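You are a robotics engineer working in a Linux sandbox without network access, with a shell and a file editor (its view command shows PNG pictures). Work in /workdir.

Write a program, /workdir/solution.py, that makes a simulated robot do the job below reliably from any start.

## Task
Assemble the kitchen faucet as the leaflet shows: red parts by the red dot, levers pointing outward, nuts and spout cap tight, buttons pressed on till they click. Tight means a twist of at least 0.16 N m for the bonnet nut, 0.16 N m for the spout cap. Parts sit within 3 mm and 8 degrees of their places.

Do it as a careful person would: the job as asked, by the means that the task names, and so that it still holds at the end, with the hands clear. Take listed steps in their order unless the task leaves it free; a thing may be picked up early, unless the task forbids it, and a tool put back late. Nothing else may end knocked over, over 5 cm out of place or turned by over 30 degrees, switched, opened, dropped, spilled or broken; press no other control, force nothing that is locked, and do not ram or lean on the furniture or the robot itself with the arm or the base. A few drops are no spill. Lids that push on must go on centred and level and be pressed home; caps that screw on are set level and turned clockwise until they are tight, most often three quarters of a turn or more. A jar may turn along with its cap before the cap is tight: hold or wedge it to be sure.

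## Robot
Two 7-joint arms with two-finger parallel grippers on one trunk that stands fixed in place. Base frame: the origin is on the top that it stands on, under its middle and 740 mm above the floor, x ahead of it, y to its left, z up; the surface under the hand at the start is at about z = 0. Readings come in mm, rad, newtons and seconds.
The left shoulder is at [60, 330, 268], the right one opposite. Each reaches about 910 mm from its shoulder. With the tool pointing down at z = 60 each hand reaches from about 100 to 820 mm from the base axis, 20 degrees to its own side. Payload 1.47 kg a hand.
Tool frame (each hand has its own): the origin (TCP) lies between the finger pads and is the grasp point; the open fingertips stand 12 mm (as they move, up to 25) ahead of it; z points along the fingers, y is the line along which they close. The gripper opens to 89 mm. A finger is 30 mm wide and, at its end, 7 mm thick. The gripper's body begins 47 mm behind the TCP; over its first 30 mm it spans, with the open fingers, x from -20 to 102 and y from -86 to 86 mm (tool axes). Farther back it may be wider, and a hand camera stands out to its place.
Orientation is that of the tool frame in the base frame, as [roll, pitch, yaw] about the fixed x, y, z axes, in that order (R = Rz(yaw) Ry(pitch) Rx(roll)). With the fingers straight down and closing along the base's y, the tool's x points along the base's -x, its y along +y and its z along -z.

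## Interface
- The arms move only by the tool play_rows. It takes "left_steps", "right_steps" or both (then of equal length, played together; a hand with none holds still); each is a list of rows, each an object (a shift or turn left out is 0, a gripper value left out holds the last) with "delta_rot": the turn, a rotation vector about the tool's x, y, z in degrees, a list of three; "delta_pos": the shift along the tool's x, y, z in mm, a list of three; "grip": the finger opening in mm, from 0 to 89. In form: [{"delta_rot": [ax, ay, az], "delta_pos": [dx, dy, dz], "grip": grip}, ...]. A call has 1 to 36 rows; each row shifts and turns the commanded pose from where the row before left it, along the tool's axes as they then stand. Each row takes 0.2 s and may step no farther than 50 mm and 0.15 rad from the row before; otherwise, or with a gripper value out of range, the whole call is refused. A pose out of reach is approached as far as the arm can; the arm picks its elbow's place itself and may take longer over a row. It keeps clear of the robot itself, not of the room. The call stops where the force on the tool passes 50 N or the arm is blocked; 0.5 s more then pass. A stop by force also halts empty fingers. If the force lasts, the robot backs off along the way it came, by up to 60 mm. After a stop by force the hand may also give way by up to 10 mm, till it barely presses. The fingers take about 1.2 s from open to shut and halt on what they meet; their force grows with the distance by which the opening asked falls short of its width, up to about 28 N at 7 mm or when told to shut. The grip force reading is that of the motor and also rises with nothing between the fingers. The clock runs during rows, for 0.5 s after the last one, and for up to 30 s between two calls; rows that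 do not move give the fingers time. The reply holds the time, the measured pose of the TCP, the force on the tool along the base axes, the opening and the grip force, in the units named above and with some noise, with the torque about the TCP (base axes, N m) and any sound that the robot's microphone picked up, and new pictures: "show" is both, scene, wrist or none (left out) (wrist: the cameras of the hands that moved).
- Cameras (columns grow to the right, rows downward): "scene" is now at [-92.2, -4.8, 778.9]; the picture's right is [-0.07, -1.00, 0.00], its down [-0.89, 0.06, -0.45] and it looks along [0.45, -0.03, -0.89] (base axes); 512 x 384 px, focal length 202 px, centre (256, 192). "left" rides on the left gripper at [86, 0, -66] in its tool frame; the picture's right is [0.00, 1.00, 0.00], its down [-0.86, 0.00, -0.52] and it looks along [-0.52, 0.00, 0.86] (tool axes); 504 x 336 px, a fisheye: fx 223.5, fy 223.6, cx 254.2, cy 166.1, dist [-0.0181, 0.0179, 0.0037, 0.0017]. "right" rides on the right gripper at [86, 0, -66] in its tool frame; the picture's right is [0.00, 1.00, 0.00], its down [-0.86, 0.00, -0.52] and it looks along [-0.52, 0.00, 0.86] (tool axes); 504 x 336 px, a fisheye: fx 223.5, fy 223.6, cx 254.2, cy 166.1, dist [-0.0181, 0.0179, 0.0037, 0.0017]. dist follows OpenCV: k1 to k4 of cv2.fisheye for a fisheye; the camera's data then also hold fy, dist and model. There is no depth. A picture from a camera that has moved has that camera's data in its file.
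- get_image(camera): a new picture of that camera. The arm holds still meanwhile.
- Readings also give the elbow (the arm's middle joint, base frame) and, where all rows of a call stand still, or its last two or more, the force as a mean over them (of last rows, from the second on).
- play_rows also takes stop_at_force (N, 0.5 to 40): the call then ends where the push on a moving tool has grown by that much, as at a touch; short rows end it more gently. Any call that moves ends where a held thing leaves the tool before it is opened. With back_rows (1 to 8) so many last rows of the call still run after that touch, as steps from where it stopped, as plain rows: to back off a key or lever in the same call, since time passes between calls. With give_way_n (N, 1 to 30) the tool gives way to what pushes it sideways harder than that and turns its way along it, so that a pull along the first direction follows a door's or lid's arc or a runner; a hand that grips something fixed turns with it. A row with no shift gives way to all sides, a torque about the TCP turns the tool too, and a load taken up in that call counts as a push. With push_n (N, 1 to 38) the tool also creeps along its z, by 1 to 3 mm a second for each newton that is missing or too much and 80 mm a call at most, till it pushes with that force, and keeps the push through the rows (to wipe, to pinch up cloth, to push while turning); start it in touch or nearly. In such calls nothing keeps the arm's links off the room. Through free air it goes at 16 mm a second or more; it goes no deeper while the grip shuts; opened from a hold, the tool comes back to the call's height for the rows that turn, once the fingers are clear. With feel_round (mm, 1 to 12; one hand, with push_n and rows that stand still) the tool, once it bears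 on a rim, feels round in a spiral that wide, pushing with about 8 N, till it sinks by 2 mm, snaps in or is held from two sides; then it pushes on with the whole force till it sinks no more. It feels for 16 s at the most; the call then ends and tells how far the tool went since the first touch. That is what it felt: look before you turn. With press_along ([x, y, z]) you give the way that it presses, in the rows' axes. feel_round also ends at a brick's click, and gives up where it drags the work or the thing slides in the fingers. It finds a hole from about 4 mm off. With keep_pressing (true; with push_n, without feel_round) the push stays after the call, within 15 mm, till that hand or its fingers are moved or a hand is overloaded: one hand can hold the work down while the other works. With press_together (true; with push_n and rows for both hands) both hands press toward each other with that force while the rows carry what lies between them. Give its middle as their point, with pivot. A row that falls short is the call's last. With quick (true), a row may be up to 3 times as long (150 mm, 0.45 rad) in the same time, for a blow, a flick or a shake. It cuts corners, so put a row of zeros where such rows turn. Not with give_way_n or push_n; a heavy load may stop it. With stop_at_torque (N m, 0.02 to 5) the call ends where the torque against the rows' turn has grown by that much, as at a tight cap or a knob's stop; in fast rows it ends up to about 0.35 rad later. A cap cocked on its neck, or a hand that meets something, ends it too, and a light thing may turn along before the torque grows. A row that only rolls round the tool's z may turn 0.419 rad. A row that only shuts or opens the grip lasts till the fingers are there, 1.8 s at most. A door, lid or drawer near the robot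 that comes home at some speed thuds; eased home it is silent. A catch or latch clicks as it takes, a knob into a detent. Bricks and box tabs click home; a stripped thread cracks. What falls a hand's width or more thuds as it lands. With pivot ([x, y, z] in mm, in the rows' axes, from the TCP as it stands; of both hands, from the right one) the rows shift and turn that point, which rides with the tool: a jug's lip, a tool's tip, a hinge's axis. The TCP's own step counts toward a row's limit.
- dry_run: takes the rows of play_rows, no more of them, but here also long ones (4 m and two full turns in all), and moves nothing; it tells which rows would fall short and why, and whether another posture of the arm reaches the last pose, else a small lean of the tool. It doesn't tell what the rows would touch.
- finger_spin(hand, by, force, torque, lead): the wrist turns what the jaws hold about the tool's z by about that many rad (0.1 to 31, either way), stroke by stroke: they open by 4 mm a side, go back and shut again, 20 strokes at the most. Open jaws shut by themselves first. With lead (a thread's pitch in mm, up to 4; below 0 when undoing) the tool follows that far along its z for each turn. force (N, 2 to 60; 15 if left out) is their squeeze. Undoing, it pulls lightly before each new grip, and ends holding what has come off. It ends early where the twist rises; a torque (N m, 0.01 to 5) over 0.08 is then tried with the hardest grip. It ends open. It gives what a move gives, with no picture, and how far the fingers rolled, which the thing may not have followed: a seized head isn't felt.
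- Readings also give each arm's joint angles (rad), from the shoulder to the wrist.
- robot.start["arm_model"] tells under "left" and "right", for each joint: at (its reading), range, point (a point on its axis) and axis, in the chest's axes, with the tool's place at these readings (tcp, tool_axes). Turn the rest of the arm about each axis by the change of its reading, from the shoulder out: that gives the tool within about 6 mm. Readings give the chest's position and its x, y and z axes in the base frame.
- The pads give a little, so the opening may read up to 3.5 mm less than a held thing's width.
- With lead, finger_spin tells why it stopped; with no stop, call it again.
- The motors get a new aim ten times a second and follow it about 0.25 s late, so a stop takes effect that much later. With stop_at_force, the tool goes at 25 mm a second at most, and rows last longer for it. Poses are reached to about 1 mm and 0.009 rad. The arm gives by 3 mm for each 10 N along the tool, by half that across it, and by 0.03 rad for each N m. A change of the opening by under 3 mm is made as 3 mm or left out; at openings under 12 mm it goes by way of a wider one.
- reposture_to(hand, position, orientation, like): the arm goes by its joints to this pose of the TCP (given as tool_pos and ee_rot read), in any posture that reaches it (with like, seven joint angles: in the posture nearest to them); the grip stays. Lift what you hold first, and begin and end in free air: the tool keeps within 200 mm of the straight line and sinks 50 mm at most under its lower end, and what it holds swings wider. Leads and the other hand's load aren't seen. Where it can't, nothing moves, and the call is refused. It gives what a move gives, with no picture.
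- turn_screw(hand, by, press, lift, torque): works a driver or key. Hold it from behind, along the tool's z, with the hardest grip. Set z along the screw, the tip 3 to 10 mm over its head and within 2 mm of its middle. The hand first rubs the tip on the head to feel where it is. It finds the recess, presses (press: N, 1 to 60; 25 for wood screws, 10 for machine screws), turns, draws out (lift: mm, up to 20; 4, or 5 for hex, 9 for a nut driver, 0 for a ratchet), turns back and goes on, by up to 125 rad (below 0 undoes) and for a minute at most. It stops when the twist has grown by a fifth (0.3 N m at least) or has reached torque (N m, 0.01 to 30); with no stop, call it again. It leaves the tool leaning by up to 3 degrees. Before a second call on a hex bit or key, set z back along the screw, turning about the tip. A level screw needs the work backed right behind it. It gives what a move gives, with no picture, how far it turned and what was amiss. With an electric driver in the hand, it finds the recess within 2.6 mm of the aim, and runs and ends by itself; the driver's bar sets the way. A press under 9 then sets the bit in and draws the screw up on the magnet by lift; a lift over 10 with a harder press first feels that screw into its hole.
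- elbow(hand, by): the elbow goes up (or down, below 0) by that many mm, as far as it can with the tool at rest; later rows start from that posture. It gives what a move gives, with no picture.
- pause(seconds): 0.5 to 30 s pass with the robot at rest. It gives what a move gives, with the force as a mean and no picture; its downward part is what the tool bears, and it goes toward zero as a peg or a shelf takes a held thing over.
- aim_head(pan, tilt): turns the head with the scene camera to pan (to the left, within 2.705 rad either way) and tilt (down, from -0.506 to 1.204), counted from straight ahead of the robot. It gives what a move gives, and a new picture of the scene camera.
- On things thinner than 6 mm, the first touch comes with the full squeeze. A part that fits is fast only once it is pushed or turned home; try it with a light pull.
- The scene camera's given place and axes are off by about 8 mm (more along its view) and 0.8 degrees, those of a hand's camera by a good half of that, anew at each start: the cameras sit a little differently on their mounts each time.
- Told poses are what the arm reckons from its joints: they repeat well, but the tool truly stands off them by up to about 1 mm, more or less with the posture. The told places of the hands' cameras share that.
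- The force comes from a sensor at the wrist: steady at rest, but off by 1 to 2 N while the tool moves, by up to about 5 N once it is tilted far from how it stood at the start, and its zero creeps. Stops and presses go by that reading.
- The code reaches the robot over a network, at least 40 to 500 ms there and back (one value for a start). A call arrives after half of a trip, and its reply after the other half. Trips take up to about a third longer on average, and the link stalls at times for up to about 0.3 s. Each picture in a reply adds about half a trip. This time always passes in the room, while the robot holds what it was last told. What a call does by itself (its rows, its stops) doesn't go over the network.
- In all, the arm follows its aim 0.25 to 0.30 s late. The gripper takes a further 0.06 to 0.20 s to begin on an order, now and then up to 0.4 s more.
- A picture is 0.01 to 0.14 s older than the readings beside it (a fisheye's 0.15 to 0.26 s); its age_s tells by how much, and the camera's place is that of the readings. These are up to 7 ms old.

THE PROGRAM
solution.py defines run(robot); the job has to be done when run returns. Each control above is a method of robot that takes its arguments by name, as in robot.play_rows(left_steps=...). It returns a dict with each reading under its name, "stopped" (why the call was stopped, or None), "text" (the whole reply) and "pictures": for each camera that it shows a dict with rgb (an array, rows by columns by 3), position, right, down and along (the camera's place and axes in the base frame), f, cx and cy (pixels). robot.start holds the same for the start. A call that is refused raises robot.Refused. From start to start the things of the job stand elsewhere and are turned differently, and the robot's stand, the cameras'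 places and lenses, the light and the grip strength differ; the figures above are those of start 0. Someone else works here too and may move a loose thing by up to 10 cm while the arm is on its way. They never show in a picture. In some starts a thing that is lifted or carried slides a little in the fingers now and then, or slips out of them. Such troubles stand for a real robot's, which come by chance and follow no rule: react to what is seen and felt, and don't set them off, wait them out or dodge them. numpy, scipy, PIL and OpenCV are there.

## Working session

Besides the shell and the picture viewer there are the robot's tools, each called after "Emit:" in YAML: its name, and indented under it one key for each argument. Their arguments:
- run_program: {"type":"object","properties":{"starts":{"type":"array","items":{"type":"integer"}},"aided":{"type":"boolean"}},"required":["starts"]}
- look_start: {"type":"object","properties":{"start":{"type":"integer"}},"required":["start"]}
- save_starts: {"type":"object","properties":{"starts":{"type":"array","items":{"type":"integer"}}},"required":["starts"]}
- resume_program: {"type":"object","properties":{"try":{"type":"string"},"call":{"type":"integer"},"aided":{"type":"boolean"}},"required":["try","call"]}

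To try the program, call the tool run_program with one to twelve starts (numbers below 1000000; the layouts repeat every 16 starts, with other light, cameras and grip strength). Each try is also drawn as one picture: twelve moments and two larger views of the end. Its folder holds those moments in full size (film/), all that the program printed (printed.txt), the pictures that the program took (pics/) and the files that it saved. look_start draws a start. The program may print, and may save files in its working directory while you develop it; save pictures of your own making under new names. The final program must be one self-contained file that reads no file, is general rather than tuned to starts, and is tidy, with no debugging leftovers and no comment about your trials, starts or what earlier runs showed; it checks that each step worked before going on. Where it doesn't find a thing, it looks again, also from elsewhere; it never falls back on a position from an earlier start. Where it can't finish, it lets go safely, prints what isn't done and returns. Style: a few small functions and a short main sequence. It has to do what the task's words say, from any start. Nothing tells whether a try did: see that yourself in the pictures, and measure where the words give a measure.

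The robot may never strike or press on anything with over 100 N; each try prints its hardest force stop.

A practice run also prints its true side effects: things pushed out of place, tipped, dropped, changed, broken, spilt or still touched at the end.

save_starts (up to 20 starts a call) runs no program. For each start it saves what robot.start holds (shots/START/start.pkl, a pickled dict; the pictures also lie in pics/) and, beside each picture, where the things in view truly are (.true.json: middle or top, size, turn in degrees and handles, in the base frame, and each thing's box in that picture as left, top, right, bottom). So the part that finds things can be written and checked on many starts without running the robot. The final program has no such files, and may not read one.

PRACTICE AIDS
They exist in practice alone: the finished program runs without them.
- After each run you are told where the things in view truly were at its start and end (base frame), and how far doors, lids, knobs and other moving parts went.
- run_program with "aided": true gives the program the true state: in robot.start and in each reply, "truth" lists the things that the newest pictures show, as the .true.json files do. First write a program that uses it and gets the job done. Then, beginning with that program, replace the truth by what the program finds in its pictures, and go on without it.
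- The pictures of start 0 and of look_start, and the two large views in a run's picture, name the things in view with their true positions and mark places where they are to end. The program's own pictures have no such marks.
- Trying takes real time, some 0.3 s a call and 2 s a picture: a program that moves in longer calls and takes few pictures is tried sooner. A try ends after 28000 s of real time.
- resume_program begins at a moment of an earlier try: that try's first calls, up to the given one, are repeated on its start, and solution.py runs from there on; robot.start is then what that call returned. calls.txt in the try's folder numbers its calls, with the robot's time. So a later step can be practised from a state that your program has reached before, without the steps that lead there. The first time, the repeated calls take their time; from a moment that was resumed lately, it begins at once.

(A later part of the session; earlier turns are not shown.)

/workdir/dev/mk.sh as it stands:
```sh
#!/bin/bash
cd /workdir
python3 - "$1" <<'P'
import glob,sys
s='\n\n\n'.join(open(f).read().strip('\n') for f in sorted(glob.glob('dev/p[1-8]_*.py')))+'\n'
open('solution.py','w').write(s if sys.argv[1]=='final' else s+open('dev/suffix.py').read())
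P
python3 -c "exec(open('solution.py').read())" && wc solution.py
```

```bash
cd /workdir/dev; while kill -0 13502 2>/dev/null || kill -0 13504 2>/dev/null; do sleep 20; done; wc -l b0.txt b1.txt
```

```text
Still running in the background as job /tmp/bash_jobs.1000/a19d8e2d49be (pid 14180).
```

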